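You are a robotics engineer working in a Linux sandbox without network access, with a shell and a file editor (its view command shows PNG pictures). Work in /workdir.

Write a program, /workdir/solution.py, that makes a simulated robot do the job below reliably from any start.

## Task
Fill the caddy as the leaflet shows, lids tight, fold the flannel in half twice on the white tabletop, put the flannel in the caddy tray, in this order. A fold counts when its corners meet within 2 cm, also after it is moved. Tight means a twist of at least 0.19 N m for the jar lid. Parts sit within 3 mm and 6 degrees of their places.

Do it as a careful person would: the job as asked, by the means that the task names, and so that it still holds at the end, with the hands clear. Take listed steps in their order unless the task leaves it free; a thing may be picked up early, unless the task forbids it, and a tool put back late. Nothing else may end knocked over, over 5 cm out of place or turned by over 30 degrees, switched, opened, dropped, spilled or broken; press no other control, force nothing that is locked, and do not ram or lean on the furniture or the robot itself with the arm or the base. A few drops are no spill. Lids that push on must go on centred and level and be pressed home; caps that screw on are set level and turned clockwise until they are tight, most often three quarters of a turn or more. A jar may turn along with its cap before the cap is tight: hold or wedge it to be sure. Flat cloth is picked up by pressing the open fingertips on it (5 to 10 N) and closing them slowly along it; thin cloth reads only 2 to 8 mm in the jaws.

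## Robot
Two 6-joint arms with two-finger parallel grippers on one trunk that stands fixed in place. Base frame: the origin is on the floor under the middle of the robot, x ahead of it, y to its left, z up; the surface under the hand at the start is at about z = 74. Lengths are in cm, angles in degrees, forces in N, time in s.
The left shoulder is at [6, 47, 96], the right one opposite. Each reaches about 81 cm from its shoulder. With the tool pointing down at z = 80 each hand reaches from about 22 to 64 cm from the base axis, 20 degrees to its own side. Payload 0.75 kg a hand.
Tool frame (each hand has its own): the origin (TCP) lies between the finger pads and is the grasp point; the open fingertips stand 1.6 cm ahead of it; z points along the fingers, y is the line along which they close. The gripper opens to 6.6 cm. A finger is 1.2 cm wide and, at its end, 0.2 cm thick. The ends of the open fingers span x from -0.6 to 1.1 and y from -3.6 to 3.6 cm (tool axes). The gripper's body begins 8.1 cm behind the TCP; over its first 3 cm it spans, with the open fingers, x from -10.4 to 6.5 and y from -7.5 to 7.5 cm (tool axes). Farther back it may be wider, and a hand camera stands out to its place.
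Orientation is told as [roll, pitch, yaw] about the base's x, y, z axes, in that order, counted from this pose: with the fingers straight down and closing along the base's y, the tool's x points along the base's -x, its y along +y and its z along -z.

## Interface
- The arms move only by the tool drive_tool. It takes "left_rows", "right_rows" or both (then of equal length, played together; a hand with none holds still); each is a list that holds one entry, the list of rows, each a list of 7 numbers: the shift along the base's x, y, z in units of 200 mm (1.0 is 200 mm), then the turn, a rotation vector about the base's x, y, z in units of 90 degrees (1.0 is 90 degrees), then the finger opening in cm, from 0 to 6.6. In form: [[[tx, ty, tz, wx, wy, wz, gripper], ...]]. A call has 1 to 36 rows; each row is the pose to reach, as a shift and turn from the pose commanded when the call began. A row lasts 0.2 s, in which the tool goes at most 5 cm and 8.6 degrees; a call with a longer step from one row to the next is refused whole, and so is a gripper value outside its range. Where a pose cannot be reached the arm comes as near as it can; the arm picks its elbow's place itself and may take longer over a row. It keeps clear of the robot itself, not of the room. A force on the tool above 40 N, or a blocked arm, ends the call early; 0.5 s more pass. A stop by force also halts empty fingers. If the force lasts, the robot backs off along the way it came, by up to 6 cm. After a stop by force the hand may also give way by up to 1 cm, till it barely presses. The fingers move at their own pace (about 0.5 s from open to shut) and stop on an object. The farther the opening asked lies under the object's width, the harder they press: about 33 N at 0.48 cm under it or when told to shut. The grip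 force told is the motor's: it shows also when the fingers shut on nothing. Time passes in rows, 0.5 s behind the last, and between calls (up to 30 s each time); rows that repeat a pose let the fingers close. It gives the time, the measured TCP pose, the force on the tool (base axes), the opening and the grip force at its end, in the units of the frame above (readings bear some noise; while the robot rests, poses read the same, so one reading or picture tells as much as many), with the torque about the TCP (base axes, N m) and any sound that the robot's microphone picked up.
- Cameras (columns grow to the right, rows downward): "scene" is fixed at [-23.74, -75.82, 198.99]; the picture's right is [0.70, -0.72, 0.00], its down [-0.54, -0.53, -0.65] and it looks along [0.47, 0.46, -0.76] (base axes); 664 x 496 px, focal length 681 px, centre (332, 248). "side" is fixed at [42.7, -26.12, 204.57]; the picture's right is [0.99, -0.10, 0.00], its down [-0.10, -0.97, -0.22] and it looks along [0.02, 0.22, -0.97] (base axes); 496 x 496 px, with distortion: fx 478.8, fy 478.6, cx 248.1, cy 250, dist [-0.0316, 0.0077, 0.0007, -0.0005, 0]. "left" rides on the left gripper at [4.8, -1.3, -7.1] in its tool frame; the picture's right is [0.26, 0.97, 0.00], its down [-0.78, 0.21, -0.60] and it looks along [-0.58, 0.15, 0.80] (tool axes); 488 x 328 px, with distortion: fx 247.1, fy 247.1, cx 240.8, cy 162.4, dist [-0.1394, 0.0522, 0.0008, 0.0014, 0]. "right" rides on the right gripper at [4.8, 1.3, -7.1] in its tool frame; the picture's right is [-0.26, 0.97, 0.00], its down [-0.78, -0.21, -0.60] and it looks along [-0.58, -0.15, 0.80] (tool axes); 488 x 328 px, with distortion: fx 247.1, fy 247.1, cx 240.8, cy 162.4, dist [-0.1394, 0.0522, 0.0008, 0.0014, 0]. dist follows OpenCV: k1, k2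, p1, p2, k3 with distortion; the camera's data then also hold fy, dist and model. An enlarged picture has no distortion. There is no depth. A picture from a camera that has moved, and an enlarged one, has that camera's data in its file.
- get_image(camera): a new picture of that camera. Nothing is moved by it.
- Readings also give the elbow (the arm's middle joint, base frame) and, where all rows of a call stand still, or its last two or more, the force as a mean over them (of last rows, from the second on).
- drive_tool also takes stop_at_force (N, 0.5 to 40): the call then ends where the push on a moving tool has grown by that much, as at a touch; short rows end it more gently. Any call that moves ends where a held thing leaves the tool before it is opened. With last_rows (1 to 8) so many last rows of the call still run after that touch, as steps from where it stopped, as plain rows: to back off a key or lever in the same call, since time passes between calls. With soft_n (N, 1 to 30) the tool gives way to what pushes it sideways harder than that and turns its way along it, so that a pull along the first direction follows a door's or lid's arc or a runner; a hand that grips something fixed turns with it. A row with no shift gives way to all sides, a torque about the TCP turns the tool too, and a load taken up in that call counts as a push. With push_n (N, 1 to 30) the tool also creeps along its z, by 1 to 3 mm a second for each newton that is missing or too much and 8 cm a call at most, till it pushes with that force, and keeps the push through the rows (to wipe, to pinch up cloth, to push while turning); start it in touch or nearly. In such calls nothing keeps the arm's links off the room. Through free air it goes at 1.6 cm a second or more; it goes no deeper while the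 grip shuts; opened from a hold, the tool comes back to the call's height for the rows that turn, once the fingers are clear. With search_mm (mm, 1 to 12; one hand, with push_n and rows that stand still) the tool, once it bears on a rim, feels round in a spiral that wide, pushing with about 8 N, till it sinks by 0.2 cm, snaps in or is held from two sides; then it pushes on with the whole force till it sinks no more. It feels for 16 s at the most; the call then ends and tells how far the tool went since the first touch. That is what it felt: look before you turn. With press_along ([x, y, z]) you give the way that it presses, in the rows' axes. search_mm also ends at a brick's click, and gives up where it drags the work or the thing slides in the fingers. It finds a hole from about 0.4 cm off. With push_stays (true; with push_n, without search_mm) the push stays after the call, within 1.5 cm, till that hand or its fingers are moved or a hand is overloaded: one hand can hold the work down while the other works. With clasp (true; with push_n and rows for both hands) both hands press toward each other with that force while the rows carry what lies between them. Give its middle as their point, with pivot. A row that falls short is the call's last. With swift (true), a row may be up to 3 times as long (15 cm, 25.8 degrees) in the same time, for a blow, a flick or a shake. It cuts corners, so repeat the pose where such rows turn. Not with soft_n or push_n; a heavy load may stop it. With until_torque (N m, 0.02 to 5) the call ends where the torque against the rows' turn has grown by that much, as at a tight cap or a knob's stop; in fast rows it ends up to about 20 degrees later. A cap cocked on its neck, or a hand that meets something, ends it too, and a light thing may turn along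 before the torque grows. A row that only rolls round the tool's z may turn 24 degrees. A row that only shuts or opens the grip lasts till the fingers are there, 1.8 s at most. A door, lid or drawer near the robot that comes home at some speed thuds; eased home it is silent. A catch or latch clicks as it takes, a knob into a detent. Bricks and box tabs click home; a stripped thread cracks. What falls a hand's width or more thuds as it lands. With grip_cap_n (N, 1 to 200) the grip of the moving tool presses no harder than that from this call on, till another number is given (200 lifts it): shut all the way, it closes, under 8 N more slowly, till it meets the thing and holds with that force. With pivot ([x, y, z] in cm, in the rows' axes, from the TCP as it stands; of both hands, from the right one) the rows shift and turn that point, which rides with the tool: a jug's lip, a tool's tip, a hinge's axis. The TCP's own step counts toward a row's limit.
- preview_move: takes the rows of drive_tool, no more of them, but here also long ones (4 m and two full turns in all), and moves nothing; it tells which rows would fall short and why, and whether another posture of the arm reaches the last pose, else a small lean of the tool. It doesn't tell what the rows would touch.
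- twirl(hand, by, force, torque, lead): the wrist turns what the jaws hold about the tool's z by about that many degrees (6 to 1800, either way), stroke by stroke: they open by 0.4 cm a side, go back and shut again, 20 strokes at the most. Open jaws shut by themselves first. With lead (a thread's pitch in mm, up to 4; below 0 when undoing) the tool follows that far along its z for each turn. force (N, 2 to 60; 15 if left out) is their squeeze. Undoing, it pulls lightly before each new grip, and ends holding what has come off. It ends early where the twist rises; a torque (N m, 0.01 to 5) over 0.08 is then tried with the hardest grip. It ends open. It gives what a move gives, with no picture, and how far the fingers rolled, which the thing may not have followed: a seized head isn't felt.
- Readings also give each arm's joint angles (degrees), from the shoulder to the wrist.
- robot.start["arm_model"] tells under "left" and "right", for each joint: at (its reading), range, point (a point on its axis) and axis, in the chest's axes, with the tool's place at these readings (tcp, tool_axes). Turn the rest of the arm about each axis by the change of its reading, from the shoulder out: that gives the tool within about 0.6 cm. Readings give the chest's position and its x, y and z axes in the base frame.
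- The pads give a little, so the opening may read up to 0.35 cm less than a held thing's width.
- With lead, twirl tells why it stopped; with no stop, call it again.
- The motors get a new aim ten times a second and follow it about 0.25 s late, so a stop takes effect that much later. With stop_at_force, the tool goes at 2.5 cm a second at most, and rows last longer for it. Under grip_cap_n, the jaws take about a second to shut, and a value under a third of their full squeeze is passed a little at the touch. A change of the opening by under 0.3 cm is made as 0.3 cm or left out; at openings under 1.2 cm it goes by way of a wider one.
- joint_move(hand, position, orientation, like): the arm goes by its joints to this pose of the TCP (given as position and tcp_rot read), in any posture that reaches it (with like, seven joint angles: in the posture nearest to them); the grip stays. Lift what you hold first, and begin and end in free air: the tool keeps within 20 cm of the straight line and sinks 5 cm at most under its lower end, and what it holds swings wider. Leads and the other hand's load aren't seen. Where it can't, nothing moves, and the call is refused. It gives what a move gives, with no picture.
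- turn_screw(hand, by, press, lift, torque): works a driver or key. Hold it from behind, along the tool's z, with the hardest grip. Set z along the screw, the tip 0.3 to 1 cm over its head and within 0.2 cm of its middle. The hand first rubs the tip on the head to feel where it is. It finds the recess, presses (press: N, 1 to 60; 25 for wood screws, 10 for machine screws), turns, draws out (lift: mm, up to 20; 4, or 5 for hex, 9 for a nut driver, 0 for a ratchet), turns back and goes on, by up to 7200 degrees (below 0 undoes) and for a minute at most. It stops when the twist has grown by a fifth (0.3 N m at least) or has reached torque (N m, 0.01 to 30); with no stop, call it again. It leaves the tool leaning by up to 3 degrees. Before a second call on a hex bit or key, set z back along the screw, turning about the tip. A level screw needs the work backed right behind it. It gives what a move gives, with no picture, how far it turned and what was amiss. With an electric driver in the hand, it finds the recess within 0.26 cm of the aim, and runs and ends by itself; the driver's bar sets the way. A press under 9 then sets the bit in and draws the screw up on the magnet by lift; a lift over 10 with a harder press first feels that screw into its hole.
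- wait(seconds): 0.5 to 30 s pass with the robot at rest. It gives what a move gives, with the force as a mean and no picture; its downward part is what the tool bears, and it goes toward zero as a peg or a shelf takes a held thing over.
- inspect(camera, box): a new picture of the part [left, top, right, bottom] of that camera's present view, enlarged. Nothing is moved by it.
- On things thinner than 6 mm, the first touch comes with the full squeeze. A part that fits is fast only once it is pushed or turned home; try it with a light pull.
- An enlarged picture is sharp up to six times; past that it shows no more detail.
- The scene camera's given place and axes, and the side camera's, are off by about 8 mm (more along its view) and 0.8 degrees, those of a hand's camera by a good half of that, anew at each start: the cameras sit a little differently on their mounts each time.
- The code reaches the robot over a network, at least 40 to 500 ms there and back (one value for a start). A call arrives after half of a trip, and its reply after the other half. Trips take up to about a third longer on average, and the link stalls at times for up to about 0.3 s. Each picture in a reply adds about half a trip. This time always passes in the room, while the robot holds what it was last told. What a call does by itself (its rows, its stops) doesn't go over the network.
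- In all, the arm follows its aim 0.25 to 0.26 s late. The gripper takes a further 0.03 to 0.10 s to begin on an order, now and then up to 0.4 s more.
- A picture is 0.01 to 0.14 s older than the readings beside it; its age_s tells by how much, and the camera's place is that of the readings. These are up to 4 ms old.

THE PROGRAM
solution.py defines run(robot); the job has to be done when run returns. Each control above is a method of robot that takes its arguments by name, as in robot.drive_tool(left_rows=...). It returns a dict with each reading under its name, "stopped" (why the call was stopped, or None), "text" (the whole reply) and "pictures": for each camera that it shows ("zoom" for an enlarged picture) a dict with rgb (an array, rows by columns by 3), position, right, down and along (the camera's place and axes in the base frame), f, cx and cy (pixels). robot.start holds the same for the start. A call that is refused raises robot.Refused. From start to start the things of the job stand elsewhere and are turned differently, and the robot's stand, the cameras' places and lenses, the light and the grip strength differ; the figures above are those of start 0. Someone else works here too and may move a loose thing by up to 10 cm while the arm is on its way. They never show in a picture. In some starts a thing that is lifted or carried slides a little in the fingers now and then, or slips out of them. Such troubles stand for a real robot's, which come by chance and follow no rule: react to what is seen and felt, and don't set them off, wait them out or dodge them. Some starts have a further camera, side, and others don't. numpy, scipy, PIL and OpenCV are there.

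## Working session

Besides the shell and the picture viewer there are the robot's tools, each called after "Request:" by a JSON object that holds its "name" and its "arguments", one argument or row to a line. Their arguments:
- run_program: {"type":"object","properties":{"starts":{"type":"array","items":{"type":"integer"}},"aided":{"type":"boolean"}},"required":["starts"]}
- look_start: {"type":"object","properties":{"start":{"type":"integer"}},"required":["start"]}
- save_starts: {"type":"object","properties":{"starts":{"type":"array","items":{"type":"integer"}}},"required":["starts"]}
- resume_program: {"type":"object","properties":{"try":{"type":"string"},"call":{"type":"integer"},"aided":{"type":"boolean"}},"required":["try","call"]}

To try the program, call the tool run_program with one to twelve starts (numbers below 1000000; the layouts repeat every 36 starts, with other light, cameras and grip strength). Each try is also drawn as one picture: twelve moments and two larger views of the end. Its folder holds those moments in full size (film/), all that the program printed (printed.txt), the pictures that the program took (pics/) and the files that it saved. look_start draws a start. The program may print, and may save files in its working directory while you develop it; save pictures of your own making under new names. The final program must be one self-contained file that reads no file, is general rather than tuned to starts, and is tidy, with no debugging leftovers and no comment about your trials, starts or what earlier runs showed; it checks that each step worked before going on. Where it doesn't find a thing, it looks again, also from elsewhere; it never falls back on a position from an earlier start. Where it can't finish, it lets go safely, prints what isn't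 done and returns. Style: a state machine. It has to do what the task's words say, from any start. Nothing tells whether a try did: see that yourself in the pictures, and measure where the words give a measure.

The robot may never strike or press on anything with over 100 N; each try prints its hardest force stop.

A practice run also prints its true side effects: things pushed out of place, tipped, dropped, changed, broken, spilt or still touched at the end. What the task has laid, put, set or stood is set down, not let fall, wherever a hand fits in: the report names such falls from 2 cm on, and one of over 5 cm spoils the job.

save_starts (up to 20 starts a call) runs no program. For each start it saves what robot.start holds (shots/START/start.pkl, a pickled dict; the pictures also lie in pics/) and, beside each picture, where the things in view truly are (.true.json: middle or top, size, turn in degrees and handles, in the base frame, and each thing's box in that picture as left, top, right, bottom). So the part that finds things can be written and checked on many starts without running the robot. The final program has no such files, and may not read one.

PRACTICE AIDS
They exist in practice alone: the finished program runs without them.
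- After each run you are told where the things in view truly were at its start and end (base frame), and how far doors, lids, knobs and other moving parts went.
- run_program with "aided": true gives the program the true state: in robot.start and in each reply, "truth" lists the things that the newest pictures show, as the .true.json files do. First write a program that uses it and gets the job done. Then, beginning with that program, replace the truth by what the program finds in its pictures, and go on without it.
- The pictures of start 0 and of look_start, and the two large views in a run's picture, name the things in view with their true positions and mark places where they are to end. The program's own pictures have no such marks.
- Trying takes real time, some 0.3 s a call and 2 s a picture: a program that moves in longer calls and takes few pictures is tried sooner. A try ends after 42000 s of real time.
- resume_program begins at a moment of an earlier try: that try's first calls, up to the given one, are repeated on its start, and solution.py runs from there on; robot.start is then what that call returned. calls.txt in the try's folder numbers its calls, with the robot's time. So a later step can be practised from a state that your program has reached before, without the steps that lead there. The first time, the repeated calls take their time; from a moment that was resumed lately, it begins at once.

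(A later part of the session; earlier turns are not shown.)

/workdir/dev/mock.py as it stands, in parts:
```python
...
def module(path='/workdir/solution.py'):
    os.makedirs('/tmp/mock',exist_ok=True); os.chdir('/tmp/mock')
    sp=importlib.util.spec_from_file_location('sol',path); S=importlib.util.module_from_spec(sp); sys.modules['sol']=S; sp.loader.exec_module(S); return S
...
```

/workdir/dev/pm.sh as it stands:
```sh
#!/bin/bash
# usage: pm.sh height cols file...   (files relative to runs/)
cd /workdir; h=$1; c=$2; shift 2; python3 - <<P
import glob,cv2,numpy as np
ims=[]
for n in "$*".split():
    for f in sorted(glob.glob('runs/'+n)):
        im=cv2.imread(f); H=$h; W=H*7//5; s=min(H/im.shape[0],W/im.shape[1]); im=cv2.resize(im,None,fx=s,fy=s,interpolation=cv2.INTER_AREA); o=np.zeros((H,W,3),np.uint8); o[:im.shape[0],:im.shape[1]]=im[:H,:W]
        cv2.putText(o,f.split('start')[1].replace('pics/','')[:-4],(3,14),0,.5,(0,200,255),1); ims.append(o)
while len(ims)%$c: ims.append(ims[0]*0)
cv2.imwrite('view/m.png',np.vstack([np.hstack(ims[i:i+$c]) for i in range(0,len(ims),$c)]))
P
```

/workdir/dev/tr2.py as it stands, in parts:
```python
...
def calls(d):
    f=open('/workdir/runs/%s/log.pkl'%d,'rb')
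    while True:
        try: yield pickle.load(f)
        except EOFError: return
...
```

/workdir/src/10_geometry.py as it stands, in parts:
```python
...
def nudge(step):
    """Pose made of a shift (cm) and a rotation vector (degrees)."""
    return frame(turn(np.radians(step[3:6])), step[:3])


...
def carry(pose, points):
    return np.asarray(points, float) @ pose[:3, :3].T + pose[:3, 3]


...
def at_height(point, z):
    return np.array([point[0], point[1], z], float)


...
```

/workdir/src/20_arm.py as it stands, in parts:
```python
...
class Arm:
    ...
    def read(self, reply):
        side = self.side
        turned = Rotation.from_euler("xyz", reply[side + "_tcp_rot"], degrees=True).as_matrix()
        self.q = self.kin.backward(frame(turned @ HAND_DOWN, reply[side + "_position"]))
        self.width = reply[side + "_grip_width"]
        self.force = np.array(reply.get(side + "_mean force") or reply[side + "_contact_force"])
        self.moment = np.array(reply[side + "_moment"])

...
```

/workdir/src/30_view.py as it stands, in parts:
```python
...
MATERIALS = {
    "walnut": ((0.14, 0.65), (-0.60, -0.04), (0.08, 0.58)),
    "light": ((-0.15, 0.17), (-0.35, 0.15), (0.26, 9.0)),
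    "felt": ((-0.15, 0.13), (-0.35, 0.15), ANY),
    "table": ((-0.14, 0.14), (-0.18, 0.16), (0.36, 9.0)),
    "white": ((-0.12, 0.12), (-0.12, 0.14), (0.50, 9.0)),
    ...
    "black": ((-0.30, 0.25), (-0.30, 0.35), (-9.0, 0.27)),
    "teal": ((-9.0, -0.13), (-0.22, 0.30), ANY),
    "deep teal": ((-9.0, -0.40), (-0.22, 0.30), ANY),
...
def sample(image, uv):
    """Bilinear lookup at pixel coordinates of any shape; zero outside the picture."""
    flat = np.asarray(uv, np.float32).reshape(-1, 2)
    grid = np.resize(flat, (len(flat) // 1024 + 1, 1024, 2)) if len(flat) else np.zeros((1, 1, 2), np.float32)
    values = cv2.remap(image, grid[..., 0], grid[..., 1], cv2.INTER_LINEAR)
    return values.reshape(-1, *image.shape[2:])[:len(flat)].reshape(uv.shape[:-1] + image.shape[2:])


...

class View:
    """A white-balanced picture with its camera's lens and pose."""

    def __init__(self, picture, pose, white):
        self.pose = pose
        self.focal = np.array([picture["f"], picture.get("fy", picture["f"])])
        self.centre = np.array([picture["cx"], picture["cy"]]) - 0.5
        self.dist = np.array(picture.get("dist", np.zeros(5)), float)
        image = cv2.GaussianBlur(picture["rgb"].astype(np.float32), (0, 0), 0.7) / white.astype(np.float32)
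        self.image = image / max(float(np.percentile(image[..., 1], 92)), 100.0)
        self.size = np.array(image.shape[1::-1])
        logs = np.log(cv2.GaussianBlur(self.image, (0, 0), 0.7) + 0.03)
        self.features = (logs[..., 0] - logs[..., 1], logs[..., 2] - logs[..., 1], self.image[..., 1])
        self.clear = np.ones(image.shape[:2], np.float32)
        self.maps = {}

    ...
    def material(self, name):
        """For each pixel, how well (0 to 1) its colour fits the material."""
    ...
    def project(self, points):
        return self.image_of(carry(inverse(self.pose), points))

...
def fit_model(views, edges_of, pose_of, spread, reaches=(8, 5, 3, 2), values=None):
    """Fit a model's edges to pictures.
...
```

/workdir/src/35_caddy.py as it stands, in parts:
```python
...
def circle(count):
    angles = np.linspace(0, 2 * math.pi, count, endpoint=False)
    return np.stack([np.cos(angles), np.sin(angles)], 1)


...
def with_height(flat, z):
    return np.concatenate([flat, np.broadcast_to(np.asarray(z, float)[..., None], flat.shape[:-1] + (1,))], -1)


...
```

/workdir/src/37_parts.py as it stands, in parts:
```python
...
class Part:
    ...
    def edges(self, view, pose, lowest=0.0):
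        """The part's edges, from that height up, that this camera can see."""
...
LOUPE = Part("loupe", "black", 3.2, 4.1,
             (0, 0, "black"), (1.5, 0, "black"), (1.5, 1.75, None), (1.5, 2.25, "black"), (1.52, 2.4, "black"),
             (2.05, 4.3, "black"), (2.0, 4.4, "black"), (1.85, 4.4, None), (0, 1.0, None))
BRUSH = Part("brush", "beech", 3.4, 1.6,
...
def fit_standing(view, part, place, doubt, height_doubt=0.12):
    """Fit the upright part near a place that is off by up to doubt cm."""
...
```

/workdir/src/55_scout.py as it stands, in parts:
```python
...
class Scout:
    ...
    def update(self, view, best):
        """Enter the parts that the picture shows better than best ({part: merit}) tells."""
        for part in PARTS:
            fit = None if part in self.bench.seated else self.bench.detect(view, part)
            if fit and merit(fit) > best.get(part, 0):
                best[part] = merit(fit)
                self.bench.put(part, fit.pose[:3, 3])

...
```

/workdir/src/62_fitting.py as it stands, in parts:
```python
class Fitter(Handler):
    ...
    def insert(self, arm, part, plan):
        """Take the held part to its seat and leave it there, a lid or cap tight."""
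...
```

```bash
cd /workdir && cat > dev/tl1.py <<'EOF'
import sys,glob,pickle; sys.path.insert(0,'/workdir/dev')
from mock import *
import cv2
S=module()
def load(f,scale=1.0):
    d,pose=pickle.load(open(f,'rb')); v=S.View.__new__(S.View); v.__dict__.update(d); v.image=v.image.astype(np.float32)*scale; v.clear=v.clear.astype(np.float32); v.maps={}
    logs=np.log(cv2.GaussianBlur(v.image,(0,0),.7)+.03); v.features=(logs[...,0]-logs[...,1],logs[...,2]-logs[...,1],v.image[...,1]); return v,pose
if __name__=='__main__':
  for kind in('pick','hold','done'):
    for f in sorted(glob.glob(f'/workdir/runs/*/*_{kind}_loupe.pk'))[-14:]:
        v,pose=load(f); ring=lambda r,z:S.carry(pose,S.with_height(S.circle(40)*r,z)); o=[]
        for r,z in((1.95,4.4),(2.25,4.3),(1.6,4.4)):
            uv=v.project(ring(r,z)); k=S.sample(v.clear,uv)>.9; g=[S.sample(x,uv)[k] for x in v.features]; o.append(np.percentile(g[2],[10,50,90]).round(2) if k.any() else 0)
            if r==1.95: o.append([round(float(np.median(g[0])),2),round(float(np.median(g[1])),2)])
        print(f.split('runs/')[1][:-9],*o)
EOF
python3 dev/tl1.py
```

```text
083_start9/056_pick [0.13 0.15 0.16] [0.03, 0.02] [0.39 0.67 0.93] [0.06 0.08 0.12]
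102_start10/051_pick [0.11 0.16 0.22] [0.01, 0.04] [0.43 0.74 1.02] [0.05 0.09 0.17]
102_start10/054_pick [0.16 0.17 0.24] [0.02, 0.02] [0.45 0.67 0.9 ] [0.07 0.1  0.14]
102_start5/051_pick [0.11 0.19 0.27] [0.02, 0.05] [0.31 0.47 0.93] [0.05 0.09 0.14]
102_start5/054_pick [0.25 0.31 0.47] [-0.09, 0.08] [0.44 0.51 0.54] [0.22 0.28 0.45]
102_start5/061_pick [0.23 0.32 0.46] [-0.09, 0.08] [0.42 0.47 0.54] [0.15 0.27 0.34]
102_start5/065_pick [0.19 0.25 0.28] [0.03, 0.09] [0.21 0.36 0.41] [0.08 0.1  0.23]
102_start5/068_pick [0.21 0.23 0.29] [0.0, 0.06] [0.31 0.76 0.99] [0.08 0.13 0.36]
102_start6/048_pick [0.11 0.14 0.23] [0.04, 0.03] [0.49 0.65 0.77] [0.05 0.07 0.13]
102_start6/051_pick [0.14 0.15 0.2 ] [0.01, 0.04] [0.45 0.67 0.89] [0.05 0.1  0.24]
102_start7/055_pick [0.11 0.16 0.23] [0.01, 0.05] [0.32 0.57 0.83] [0.04 0.08 0.15]
102_start7/058_pick [0.14 0.15 0.19] [0.01, 0.04] [0.42 0.66 0.88] [0.05 0.08 0.13]
102_start8/048_pick [0.15 0.18 0.23] [0.01, 0.03] [0.52 0.66 0.79] [0.06 0.09 0.15]
102_start8/051_pick [0.16 0.18 0.22] [-0.01, 0.04] [0.53 0.71 0.87] [0.07 0.1  0.15]
102_start6/050_hold [0.06 0.17 0.36] [0.02, 0.0] [0.37 0.75 1.05] [0.03 0.05 0.16]
102_start6/052_hold [0.11 0.14 0.23] [0.01, -0.01] [0.57 0.65 0.95] [0.02 0.07 0.16]
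102_start6/053_hold [0.09 0.13 0.2 ] [0.01, 0.08] [0.27 0.41 0.93] [0.01 0.07 0.19]
102_start6/054_hold [0.09 0.15 0.23] [0.0, 0.05] [0.18 0.33 0.94] [0.02 0.07 0.19]
102_start7/056_hold [0.07 0.12 0.15] [0.01, 0.1] [0.3  0.52 0.79] [0.01 0.04 0.08]
102_start7/057_hold [0.07 0.22 0.3 ] [-0.01, 0.03] [0.41 0.79 1.08] [0.03 0.06 0.13]
102_start7/059_hold [0.1  0.14 0.26] [0.01, -0.01] [0.46 0.65 0.94] [0.02 0.05 0.1 ]
102_start7/060_hold [0.06 0.14 0.36] [0.03, -0.04] [0.29 0.71 1.01] [0.01 0.02 0.08]
102_start7/061_hold [0.07 0.13 0.34] [0.03, -0.03] [0.25 0.33 0.85] [0.01 0.03 0.09]
102_start8/049_hold [0.11 0.18 0.26] [0.01, -0.01] [0.63 0.73 0.91] [0.02 0.06 0.14]
102_start8/050_hold [0.06 0.21 0.33] [0.01, 0.02] [0.53 0.8  1.11] [0.02 0.06 0.11]
102_start8/052_hold [0.11 0.14 0.26] [-0.01, -0.01] [0.45 0.67 0.91] [0.03 0.08 0.1 ]
102_start8/053_hold [0.12 0.21 0.29] [0.02, -0.0] [0.32 0.64 0.96] [0.05 0.09 0.14]
102_start8/054_hold [0.13 0.16 0.22] [0.03, 0.0] [0.23 0.3  0.74] [0.05 0.09 0.13]
052_start6/056_done [0.12 0.15 0.24] [0.05, 0.03] [0.12 0.19 0.77] [0.07 0.09 0.19]
052_start7/061_done [0.08 0.16 0.2 ] [0.01, 0.04] [0.13 0.21 0.31] [0.03 0.1  0.16]
052_start8/056_done [0.13 0.17 0.19] [0.03, 0.02] [0.17 0.21 0.33] [0.08 0.1  0.15]
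052_start9/059_done [0.1  0.18 0.26] [-0.01, 0.04] [0.15 0.23 0.49] [0.06 0.09 0.47]
083_start0/058_done [0.13 0.19 0.24] [0.07, -0.01] [0.13 0.24 0.27] [0.03 0.06 0.13]
083_start1/061_done [0.12 0.16 0.24] [0.03, 0.03] [0.16 0.18 0.28] [0.04 0.08 0.27]
083_start3/068_done [0.19 0.21 0.27] [0.03, 0.03] [0.09 0.25 0.29] [0.03 0.07 0.11]
083_start9/061_done [0.08 0.18 0.27] [0.0, 0.02] [0.14 0.2  0.49] [0.04 0.07 0.41]
102_start10/061_done [0.12 0.15 0.21] [0.04, 0.03] [0.16 0.22 0.33] [0.05 0.1  0.15]
102_start5/073_done [0.17 0.22 0.31] [0.18, -0.1] [0.18 0.25 0.33] [0.14 0.2  0.35]
102_start6/056_done [0.12 0.16 0.24] [0.06, 0.03] [0.15 0.19 0.49] [0.06 0.09 0.22]
102_start7/063_done [0.09 0.15 0.2 ] [0.0, 0.03] [0.13 0.21 0.3 ] [0.03 0.08 0.14]
102_start7/068_done [0.08 0.14 0.2 ] [0.01, 0.04] [0.12 0.2  0.3 ] [0.02 0.08 0.16]
102_start8/056_done [0.13 0.17 0.2 ] [0.03, 0.01] [0.17 0.21 0.32] [0.07 0.09 0.13]
```

```bash
cd /workdir && cat > dev/tl2.py <<'EOF'
import sys; sys.path.insert(0,'/workdir/dev')
from tl1 import *
r=[]
for f in sorted(glob.glob('/workdir/runs/102*/*_pick_*.pk')):
    v,pose=load(f); p=v.material('purple')>.5; t=v.material('table')>.5
    if p.mean()>.05: r.append((round(p.mean(),2),round(t.mean(),2),round(float(np.median(v.image[...,1][p])),2),round(float(np.percentile(v.image[...,1][p],80)),2)))
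print(sorted(r))
def run(name,part):
    out={}
    for kind in('pick','hold','done'):
        o=[]
        for f in sorted(glob.glob(f'/workdir/runs/*/*_{kind}_{name}.pk'))[-20:]:
            v,pose=load(f)
            if kind=='done': fit=S.fit_model([v],lambda *s:part.edges(*s,2.16),lambda x:pose@S.nudge([*x,0.]),[.3,.3,.4,2,2],(10,6,4,3,2))
            elif kind=='pick': fit=S.fit_standing(v,part,S.at_height(pose[:3,3],74),1.2,.4)
            else: fit=S.fit_model([v],part.edges,lambda x:pose@S.nudge([*x,0.]),[.1,.1,.2,1,1],(6,4,3,2))
            o.append(fit.support)
        out[kind]=np.percentile(o,[0,10,25,50]).round(2)
    return out
for m in [((-0.30,0.25),(-0.30,0.35),(-9,.27)),((-0.25,0.13),(-0.12,0.35),(-9,.36)),((-0.25,0.15),(-0.15,0.35),(-9,.36)),((-0.25,0.13),(-0.12,0.25),(-9,.42)),((-0.25,0.11),(-0.10,0.25),(-9,.33))]:
    S.MATERIALS['black']=m; print(m); print('  loupe',run('loupe',S.LOUPE)); print('  brush',run('brush',S.BRUSH))
EOF
python3 dev/tl2.py; dev/pm.sh 330 3 '102_start6/*done_brush.jpg' '102_start7/*done_brush.jpg' '102_start8/*done_brush.jpg' '102_start8/*pick_brush.jpg' '102_start6/057_pick_brush.jpg'
```

```text
[(np.float64(0.06), np.float64(0.61), 0.4, 0.42), (np.float64(0.06), np.float64(0.63), 0.37, 0.39), (np.float64(0.07), np.float64(0.59), 0.38, 0.39), (np.float64(0.07), np.float64(0.74), 0.39, 0.41), (np.float64(0.08), np.float64(0.61), 0.39, 0.41), (np.float64(0.08), np.float64(0.68), 0.42, 0.44), (np.float64(0.09), np.float64(0.6), 0.38, 0.39), (np.float64(0.1), np.float64(0.52), 0.4, 0.43), (np.float64(0.1), np.float64(0.53), 0.42, 0.44), (np.float64(0.1), np.float64(0.59), 0.38, 0.4), (np.float64(0.1), np.float64(0.59), 0.38, 0.4), (np.float64(0.1), np.float64(0.59), 0.39, 0.41), (np.float64(0.12), np.float64(0.62), 0.4, 0.42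), (np.float64(0.13), np.float64(0.54), 0.39, 0.4), (np.float64(0.14), np.float64(0.73), 0.4, 0.46), (np.float64(0.16), np.float64(0.52), 0.39, 0.41), (np.float64(0.17), np.float64(0.62), 0.4, 0.42), (np.float64(0.18), np.float64(0.59), 0.39, 0.43), (np.float64(0.21), np.float64(0.52), 0.4, 0.46), (np.float64(0.23), np.float64(0.56), 0.35, 0.4), (np.float64(0.26), np.float64(0.55), 0.35, 0.39), (np.float64(0.33), np.float64(0.46), 0.35, 0.46), (np.float64(0.65), np.float64(0.13), 0.38, 0.51), (np.float64(0.66), np.float64(0.01), 0.63, 0.72), (np.float64(0.76), np.float64(0.1), 0.56, 0.67), (np.float64(0.78), np.float64(0.09), 0.74, 0.93), (np.float64(0.78), np.float64(0.1), 0.74, 0.93), (np.float64(0.89), np.float64(0.01), 0.57, 0.7)]
((-0.3, 0.25), (-0.3, 0.35), (-9, 0.27))
  loupe {'pick': array([0.38, 0.64, 0.73, 0.77]), 'hold': array([0.46, 0.54, 0.56, 0.62]), 'done': array([0.1 , 0.38, 0.44, 0.49])}
  brush {'pick': array([0.44, 0.58, 0.65, 0.69]), 'hold': array([0.57, 0.73, 0.82, 0.94]), 'done': array([0.  , 0.29, 0.38, 0.55])}
((-0.25, 0.13), (-0.12, 0.35), (-9, 0.36))
  loupe {'pick': array([0.45, 0.74, 0.78, 0.83]), 'hold': array([0.46, 0.61, 0.64, 0.7 ]), 'done': array([0.14, 0.59, 0.64, 0.71])}
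  brush {'pick': array([0.44, 0.58, 0.61, 0.68]), 'hold': array([0.57, 0.69, 0.82, 0.92]), 'done': array([0.  , 0.29, 0.37, 0.47])}
((-0.25, 0.15), (-0.15, 0.35), (-9, 0.36))
  loupe {'pick': array([0.45, 0.74, 0.78, 0.83]), 'hold': array([0.46, 0.61, 0.62, 0.7 ]), 'done': array([0.14, 0.45, 0.56, 0.66])}
  brush {'pick': array([0.43, 0.58, 0.62, 0.71]), 'hold': array([0.57, 0.69, 0.82, 0.93]), 'done': array([0.  , 0.29, 0.38, 0.55])}
((-0.25, 0.13), (-0.12, 0.25), (-9, 0.42))
  loupe {'pick': array([0.48, 0.76, 0.83, 0.89]), 'hold': array([0.46, 0.64, 0.73, 0.76]), 'done': array([0.14, 0.6 , 0.63, 0.7 ])}
  brush {'pick': array([0.43, 0.59, 0.61, 0.7 ]), 'hold': array([0.57, 0.69, 0.82, 0.91]), 'done': array([0.  , 0.29, 0.37, 0.47])}
((-0.25, 0.11), (-0.1, 0.25), (-9, 0.33))
  loupe {'pick': array([0.55, 0.7 , 0.76, 0.8 ]), 'hold': array([0.46, 0.54, 0.63, 0.67]), 'done': array([0.06, 0.59, 0.67, 0.76])}
  brush {'pick': array([0.37, 0.54, 0.58, 0.64]), 'hold': array([0.57, 0.69, 0.82, 0.92]), 'done': array([0.  , 0.23, 0.33, 0.38])}
```

View /workdir/view/m.png

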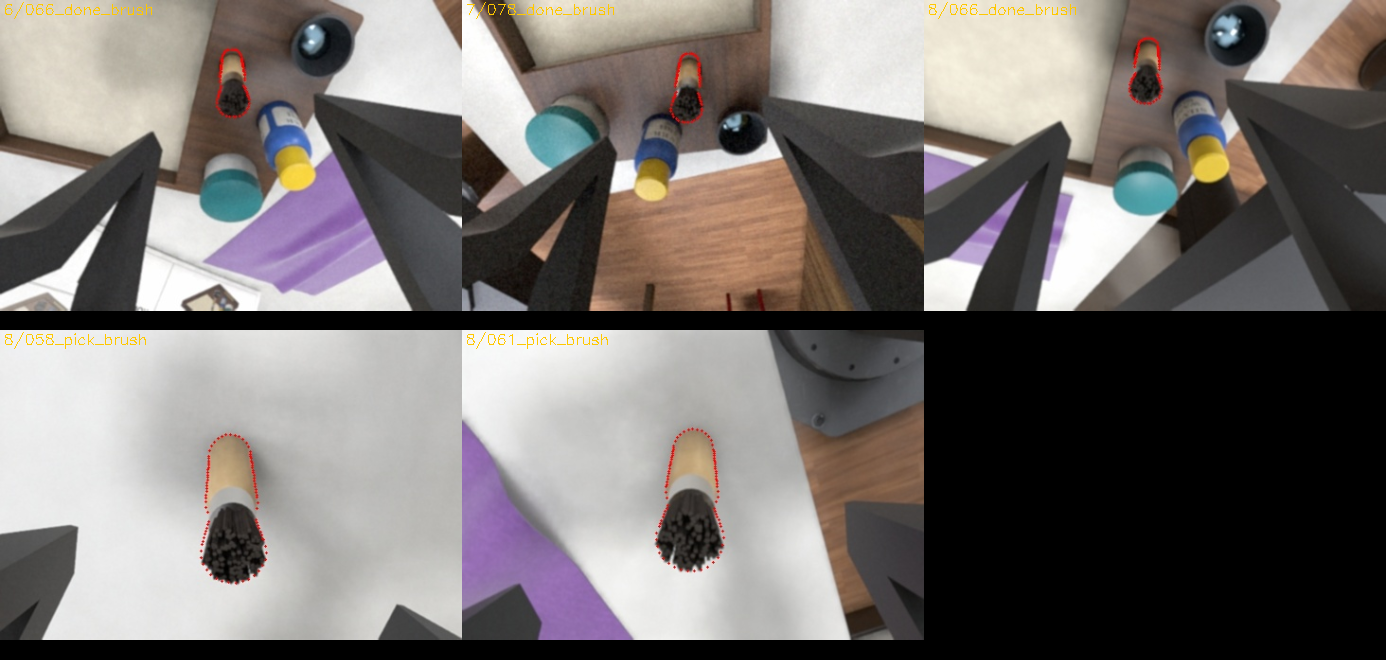

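```bash
cd /workdir && python3 - <<'EOF'
import re
def sub(f,a,b,n=1):
    s=open(f).read(); assert s.count(a)>=1,(f,a); open(f,'w').write(s.replace(a,b) if n==0 else s.replace(a,b,n))
sub('src/30_view.py','''    "teal": ((-9.0, -0.13)''','''    "slate": ((-0.25, 0.13), (-0.12, 0.28), (-9.0, 0.40)),
    "teal": ((-9.0, -0.13)''')
sub('src/30_view.py','''        self.image = image / max(float(np.percentile(image[..., 1], 92)), 100.0)
''','''        self.image = image / white_level(image)
''')
sub('src/30_view.py','''class View:''','''def white_level(image):
    """How bright the tabletop is in a picture, or would be in one that the flannel fills."""
    red, green, blue = image[::3, ::3].reshape(-1, 3).T
    purple = (blue > 1.25 * green) & (red > 1.15 * green)
    by_flannel = np.percentile(green[purple], 80) / 0.48 if purple.mean() > 0.4 else 0.0
    return float(max(np.percentile(green, 92), by_flannel, 100.0))


class View:''')
sub('src/37_parts.py','''             (0, 0, "black"), (1.5, 0, "black"), (1.5, 1.75, None), (1.5, 2.25, "black"), (1.52, 2.4, "black"),
             (2.05, 4.3, "black"), (2.0, 4.4, "black"),''','''             (0, 0, "slate"), (1.5, 0, "slate"), (1.5, 1.75, None), (1.5, 2.25, "slate"), (1.52, 2.4, "slate"),
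             (2.05, 4.3, "slate"), (2.0, 4.4, "slate"),''')
EOF
cat > dev/sub.py <<'EOF'
def sub(f,a,b,n=1):
    f='/workdir/'+(f if '/' in f else 'src/'+f); s=open(f).read(); assert s.count(a)>=1,(f,a); open(f,'w').write(s.replace(a,b) if n==0 else s.replace(a,b,n))
EOF
grep -hE 'TROUBLE' runs/0[4-5]*/debug.txt runs/083*/debug.txt runs/102*/debug.txt | sed 's/\[(array.*//; s/TROUBLE [0-9]* //; s/row [0-9]*//' | cut -c1-110 | sort | uniq -c | sort -rn | head -30; grep -l SLID runs/*/debug.txt | wc -l; grep -E 'left the tool|slipped' runs/*/debug.txt | cut -c1-150
```

```text
     12 stow the flannel is not where it was 
      6 lid the lid is not where it was 
      6 lid the lid does not get tight 
      5 bottle the bottle is not where it was 
      4 view_flannel the flannel's outline is not in sight 
      4 secure the brush does not sit right 
      4 hand_over the loupe is not where it was 
      4 hand_over the jar is not where it was 
      4 bottle not found: bottle 
      3 loupe the loupe is not where it was 
      3 lid stopped in  (right hand): the force on the tool passed its limit at 40 N (the readings are from after the 
      3 cap stopped in  (right hand): the force on the tool passed its limit at 40 N (the readings are from after the 
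      3 brush the brush is not where it was 
      3 TROUBLE the pictures of the caddy do not agree
      2 secure the loupe does not sit right 
      2 seat the loupe is not where it was 
      2 fold_twice stopped in  (left hand): the force on the tool passed its limit at 40 N (the readings are from afte
      1 sieve the sieve is not where it was 
      1 secure the caddy is not where it was 
      1 seat the jar is not where it was 
      1 seat a hand is out of reach 
      1 jar the jar slipped out of the fingers 
      1 jar the jar is not where it was 
      1 hand_over the cap is not where it was 
      1 hand_over stopped in  (left hand): the held thing left the tool; the commanded pose is now the measured one 
      1 hand_over no way to hand the loupe over 
      1 cap stopped in  (right hand): the force on the tool passed its limit at 57 N (the readings are from after the 
      1 cap stopped in  (right hand): the force on the tool passed its limit at 43 N (the readings are from after the 
      1 cap stopped in  (right hand): the force on the tool passed its limit at 42 N (the readings are from after the 
      1 cap stopped in  (left hand): the force on the tool passed its limit at 40 N (the readings are from after the s
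4
runs/016_start177/debug.txt:width stopped in row 4 (right hand): the held thing left the tool; the commanded pose is now the measured one 1.39 1.13
runs/031_start141/debug.txt:<run_path>.Trouble: stopped in row 4 (right hand): the held thing left the tool; the commanded pose is now the measured on
runs/051_start1/debug.txt:TROUBLE 27 jar the jar slipped out of the fingers [(array([ 47.79,  33.63, 100.5 ]), 6.6), (array([26.03,  8.84, 81.83]), 4.
runs/083_start3/debug.txt:TROUBLE 313 hand_over stopped in row 16 (left hand): the held thing left the tool; the commanded pose is now the measured on
```

```bash
cd /workdir && grep -B6 -A14 'left the tool' runs/083_start3/debug.txt | grep -v survey | sed 's/  */ /g; s/\[ /[/g' | cut -c1-230; grep -B3 -A3 'slipped' runs/051_start1/debug.txt | cut -c1-200; grep -h SLID runs/*/debug.txt
```

```text
low [0.11 -0.02 -0.02 -0.06 -0.08 -0.03] [0.05 0.04 0.06 0.25 0.23 0.15] 0.99 193
seated cap [-0. 0.05 -0.05] [-0.1 -0.4] [0.05 0.03 0.15 1.19 1.69] 1.0 48
TRUE bottle cap [0.83 -11.93 9.4 ] [37.9, -40.6, 83.4] 0 [82.4, 84.3]
pick left loupe [1.8 0. -0.42 -1.16] fit [-0.26 -0.04 0.58] 0.77 44
gripped 3.89 0.06 [-0.02 0.05 -0.17]
hold loupe 3.89 [-0.02 -0.02 -0.02 -0.12 -0.24] [0.05 0.03 0.08 0.61 1.51] 0.58 26
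TROUBLE 313 hand_over stopped in row 16 (left hand): the held thing left the tool; the commanded pose is now the measured one [(array([28.05, 8.12, 90.34]), 0.0), (array([37.57, -40.26, 89.16]), 6.6)]
TRUE eye loupe [-28.03 32.75 2.2 ] [28.8, 11.8, 76.2] 0 [74.0, 78.4]
pick right loupe [1.21 0.21 1.21 1.94] fit [-0.12 -0.05 -0. ] 0.75 52
gripped 3.89 0.22 [0.02 0.01 0.39]
hold loupe 3.89 [-0.17 0.02 -0.31 -0.03 -0.78] [0.04 0.03 0.05 0.6 0.67] 0.67 36
TROUBLE 344 seat a hand is out of reach [(array([47.44, 32.81, 100.96]), 0.0), (array([28.11, 12.29, 90.08]), 3.89)]
TRUE eye loupe [-28. 33.2 13.3] [29.0, 12.2, 87.3] 1 [85.1, 89.6]
hold loupe 3.89 [-0.01 0.01 -0. 0.03 0.09] [0.04 0.03 0.05 0.6 0.67] 0.67 36
set_down 0.02 [5.6 16.4 1.7]
pick right jar [1.47 0.21 1.22 0.72] fit [-0.06  0.01  0.31] 0.74 141
gripped 4.92 0.02 [0.01 0.23 0.32]
hold jar 4.55 [ 0.05  0.05  0.3   0.13 -1.03] [0.02 0.02 0.04 0.43 0.29] 0.35 51
TROUBLE 27 jar the jar slipped out of the fingers [(array([ 47.79,  33.63, 100.5 ]), 6.6), (array([26.03,  8.84, 81.83]), 4.55)]
TRUE soaking jar [-35.62 -23.75   4.  ] [26.5, 8.9, 78.0] 3 [75.0, 80.9]
SLID bottle 1.8 [-0.17  0.03 -0.79 -0.02  1.94] 0.63 [1.7, 3.0, 3.3, 3.3, 1.9]
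SLID jar 2.4 [-0.07 -0.02 -0.42  0.32  0.45] 0.73 [1.9, 3.0, 6.2, 6.2, 6.2]
SLID jar 0.6 [-0.    0.   -0.6  -0.08  0.16] 0.68 [5.4, 5.5, 1.7, 1.6, 1.3]
SLID brush 1.8 [-0.21 -0.06 -0.33  0.38 -2.2 ] 0.71 [2.1, 2.0, 2.5, 2.7, 0.8]
SLID loupe 0.9 1.49 3.2 3.63
SLID lid 0.39 4.04 5.04 4.89
```

```bash
cd /workdir && cat dev/tr2.py; python3 dev/tr2.py runs/102_start10 515 519; python3 dev/tr2.py runs/102_start10 532 535;  python3 dev/tr2.py runs/102_start10 548 553; ls runs/102_start10/*trouble*.jpg | head -4; dev/pm.sh 330 3 '102_start10/067_trouble_.jpg' '102_start10/0[67][0-9]_trouble_.jpg'
```

```text
import sys,pickle,numpy as np
def calls(d):
    f=open('/workdir/runs/%s/log.pkl'%d,'rb')
    while True:
        try: yield pickle.load(f)
        except EOFError: return
if __name__=='__main__':
  for n,name,kw,r in calls(sys.argv[1]):
    if int(sys.argv[2])<=n<=int(sys.argv[3]) and 'left_position' in r:
        T=[t for t in r.get('truth') or [] if t['name']=='flannel']
        print(n,'L',r['left_position'],r['left_grip_width'],'R',r['right_position'],r['right_grip_width'],(r['stopped'] or '')[:12],' '.join('%.1f,%.1f'%tuple(c[:2]) for c in T[0]['own_corners']) if T else '')
runs/102_start10/073_trouble_.jpg
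runs/102_start10/074_trouble_.jpg
runs/102_start10/075_trouble_.jpg
runs/102_start10/076_trouble_.jpgTraceback (most recent call last):
  File "/workdir/dev/tr2.py", line 8, in <module>
    for n,name,kw,r in calls(sys.argv[1]):
                       ~~~~~^^^^^^^^^^^^^
  File "/workdir/dev/tr2.py", line 3, in calls
    f=open('/workdir/runs/%s/log.pkl'%d,'rb')
FileNotFoundError: [Errno 2] No such file or directory: '/workdir/runs/runs/102_start10/log.pkl'
Traceback (most recent call last):
  File "/workdir/dev/tr2.py", line 8, in <module>
    for n,name,kw,r in calls(sys.argv[1]):
                       ~~~~~^^^^^^^^^^^^^
  File "/workdir/dev/tr2.py", line 3, in calls
    f=open('/workdir/runs/%s/log.pkl'%d,'rb')
FileNotFoundError: [Errno 2] No such file or directory: '/workdir/runs/runs/102_start10/log.pkl'
Traceback (most recent call last):
  File "/workdir/dev/tr2.py", line 8, in <module>
    for n,name,kw,r in calls(sys.argv[1]):
                       ~~~~~^^^^^^^^^^^^^
  File "/workdir/dev/tr2.py", line 3, in calls
    f=open('/workdir/runs/%s/log.pkl'%d,'rb')
FileNotFoundError: [Errno 2] No such file or directory: '/workdir/runs/runs/102_start10/log.pkl'
```

```bash
cd /workdir && cat > dev/tr3.py <<'EOF'
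import sys; sys.path.insert(0,'/workdir/dev')
from tr2 import calls
s=sys.argv[4] if len(sys.argv)>4 else 'left'
for n,name,kw,r in calls(sys.argv[1]):
    if int(sys.argv[2])<=n<=int(sys.argv[3]) and s+'_position' in r:
        print(n,len(kw.get(s+'_rows',[[]])[0]),r[s+'_position'],r[s+'_tcp_rot'],r[s+'_grip_width'],'F',r[s+'_contact_force'],'M',r[s+'_moment'],'q',r[s+'_joint angles'],(r['stopped'] or '')[:18])
EOF
python3 dev/tr3.py 102_start10 515 519; python3 dev/tr3.py 102_start10 532 535;  python3 dev/tr3.py 102_start10 548 553; python3 dev/tr3.py 102_start8 433 438; dev/pm.sh 400 3 '102_start10/07[35]_trouble_.jpg' '102_start10/grip.jpg'
```

```text
516 16 [38.17, 14.02, 79.0] [-59.4, 0.9, 7.9] 5.04 F [-4.2, 3.2, 4.2] M [0.21, 0.0, -0.01] q [28.0, 35.8, 0.0, 121.6, 110.6, 48.6, -64.3] 
517 3 [38.16, 13.97, 78.33] [-59.9, 0.9, 7.8] 5.04 F [-4.6, 3.0, 6.2] M [0.22, -0.03, -0.02] q [27.9, 37.3, 0.0, 121.1, 111.5, 49.5, -65.7] 
518 6 [38.28, 13.93, 77.94] [-59.9, 1.0, 7.6] 4.92 F [-13.2, 10.8, 17.6] M [0.25, 0.18, 0.12] q [27.8, 38.2, 0.0, 120.5, 111.4, 49.7, -65.8] 
519 11 [39.7, 12.28, 78.04] [-59.6, 1.5, 9.9] 5.02 F [4.6, -1.2, 0.4] M [0.16, 0.04, -0.06] q [29.7, 39.0, 0.0, 117.0, 113.1, 47.1, -62.7] stopped in row 11 
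532 16 [38.32, 13.78, 78.99] [-59.6, 0.8, 7.7] 5.04 F [-4.4, 2.0, 4.9] M [0.23, -0.04, -0.02] q [28.1, 36.1, 0.0, 121.0, 110.5, 48.7, -64.0] 
533 3 [38.33, 13.9, 78.34] [-59.7, 0.4, 7.7] 5.04 F [-4.9, 3.2, 5.3] M [0.24, 0.01, 0.01] q [28.0, 37.3, 0.0, 120.9, 111.5, 49.1, -65.9] 
534 5 [38.4, 13.97, 77.93] [-60.3, 0.9, 7.8] 4.92 F [-11.0, 9.1, 14.8] M [0.18, 0.18, 0.09] q [27.7, 38.4, 0.0, 120.5, 111.9, 50.2, -66.4] 
535 11 [39.13, 13.21, 78.04] [-59.5, 1.5, 9.1] 5.04 F [2.8, -1.8, 0.5] M [0.21, 0.0, -0.04] q [28.6, 38.4, 0.0, 118.8, 112.0, 48.1, -63.5] stopped in row 7 (
548 16 [38.19, 13.91, 79.36] [-59.7, 0.2, 7.9] 5.04 F [-3.1, 2.1, 4.9] M [0.15, 0.0, -0.02] q [28.2, 35.3, 0.0, 121.7, 111.0, 48.5, -64.8] 
549 3 [38.34, 13.92, 78.49] [-59.6, 0.4, 8.0] 5.04 F [-5.0, 2.1, 5.3] M [0.22, 0.0, -0.03] q [28.1, 37.0, 0.0, 121.0, 111.6, 48.9, -65.7] 
550 6 [38.48, 13.93, 77.96] [-60.2, 0.6, 8.0] 4.96 F [-9.6, 8.5, 13.4] M [0.14, 0.11, 0.05] q [27.8, 38.3, 0.0, 120.5, 112.2, 49.8, -66.6] 
551 11 [39.94, 11.25, 78.06] [-59.6, 0.7, 10.3] 5.0 F [-6.0, 17.8, 14.5] M [0.5, 0.04, -0.25] q [31.2, 39.5, 0.0, 115.8, 114.9, 45.9, -63.0] 
552 10 [38.3, 10.7, 76.76] [-51.3, 0.6, 7.5] 0.22 F [0.2, -1.2, -0.2] M [-0.19, 0.07, -0.05] q [34.4, 38.1, 0.0, 114.9, 106.6, 37.7, -55.2] 
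433 16 [36.76, 10.62, 79.06] [-59.7, 1.7, 2.6] 4.96 F [-4.1, 2.8, 5.6] M [0.18, -0.05, 0.03] q [32.3, 37.4, 0.0, 117.2, 106.8, 48.6, -59.6] 
434 3 [36.97, 10.63, 78.3] [-59.8, 1.9, 3.0] 4.96 F [-4.9, 3.4, 5.4] M [0.08, -0.02, -0.02] q [32.2, 38.9, 0.0, 116.6, 107.8, 48.8, -60.5] 
435 5 [36.93, 10.69, 77.66] [-59.7, 2.0, 3.0] 4.86 F [-7.6, 7.7, 11.8] M [0.15, 0.17, -0.09] q [32.1, 39.9, 0.0, 116.4, 108.3, 49.0, -61.5] 
436 11 [38.1, 7.69, 77.75] [-59.3, 2.2, 4.8] 4.93 F [-4.7, 7.8, 5.7] M [-0.04, 0.0, -0.16] q [35.5, 41.4, 0.0, 111.1, 110.1, 45.4, -57.3] 
437 10 [36.86, 7.64, 76.3] [-50.7, 2.1, 3.0] 0.26 F [-1.1, 0.7, -0.4] M [-0.22, 0.09, -0.09] q [38.1, 40.3, 0.0, 110.1, 100.8, 37.5, -48.5] 
```

View /workdir/view/m.png

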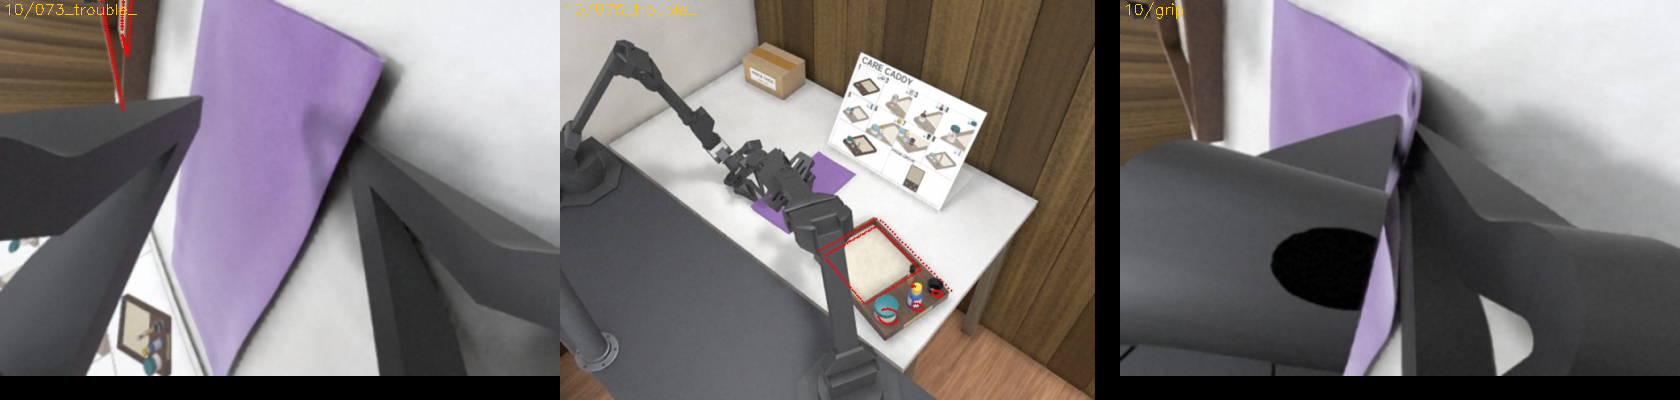

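```bash
cd /workdir && dev/pm.sh 300 3 '102_start7/clamp.jpg' '102_start8/clamp.jpg' '102_start10/clamp.jpg' '102_start7/laid.jpg' '102_start8/laid.jpg' '102_start10/laid.jpg' '102_start7/end.jpg' '102_start8/end.jpg' '102_start10/end.jpg'
```

```text
(no output)
```

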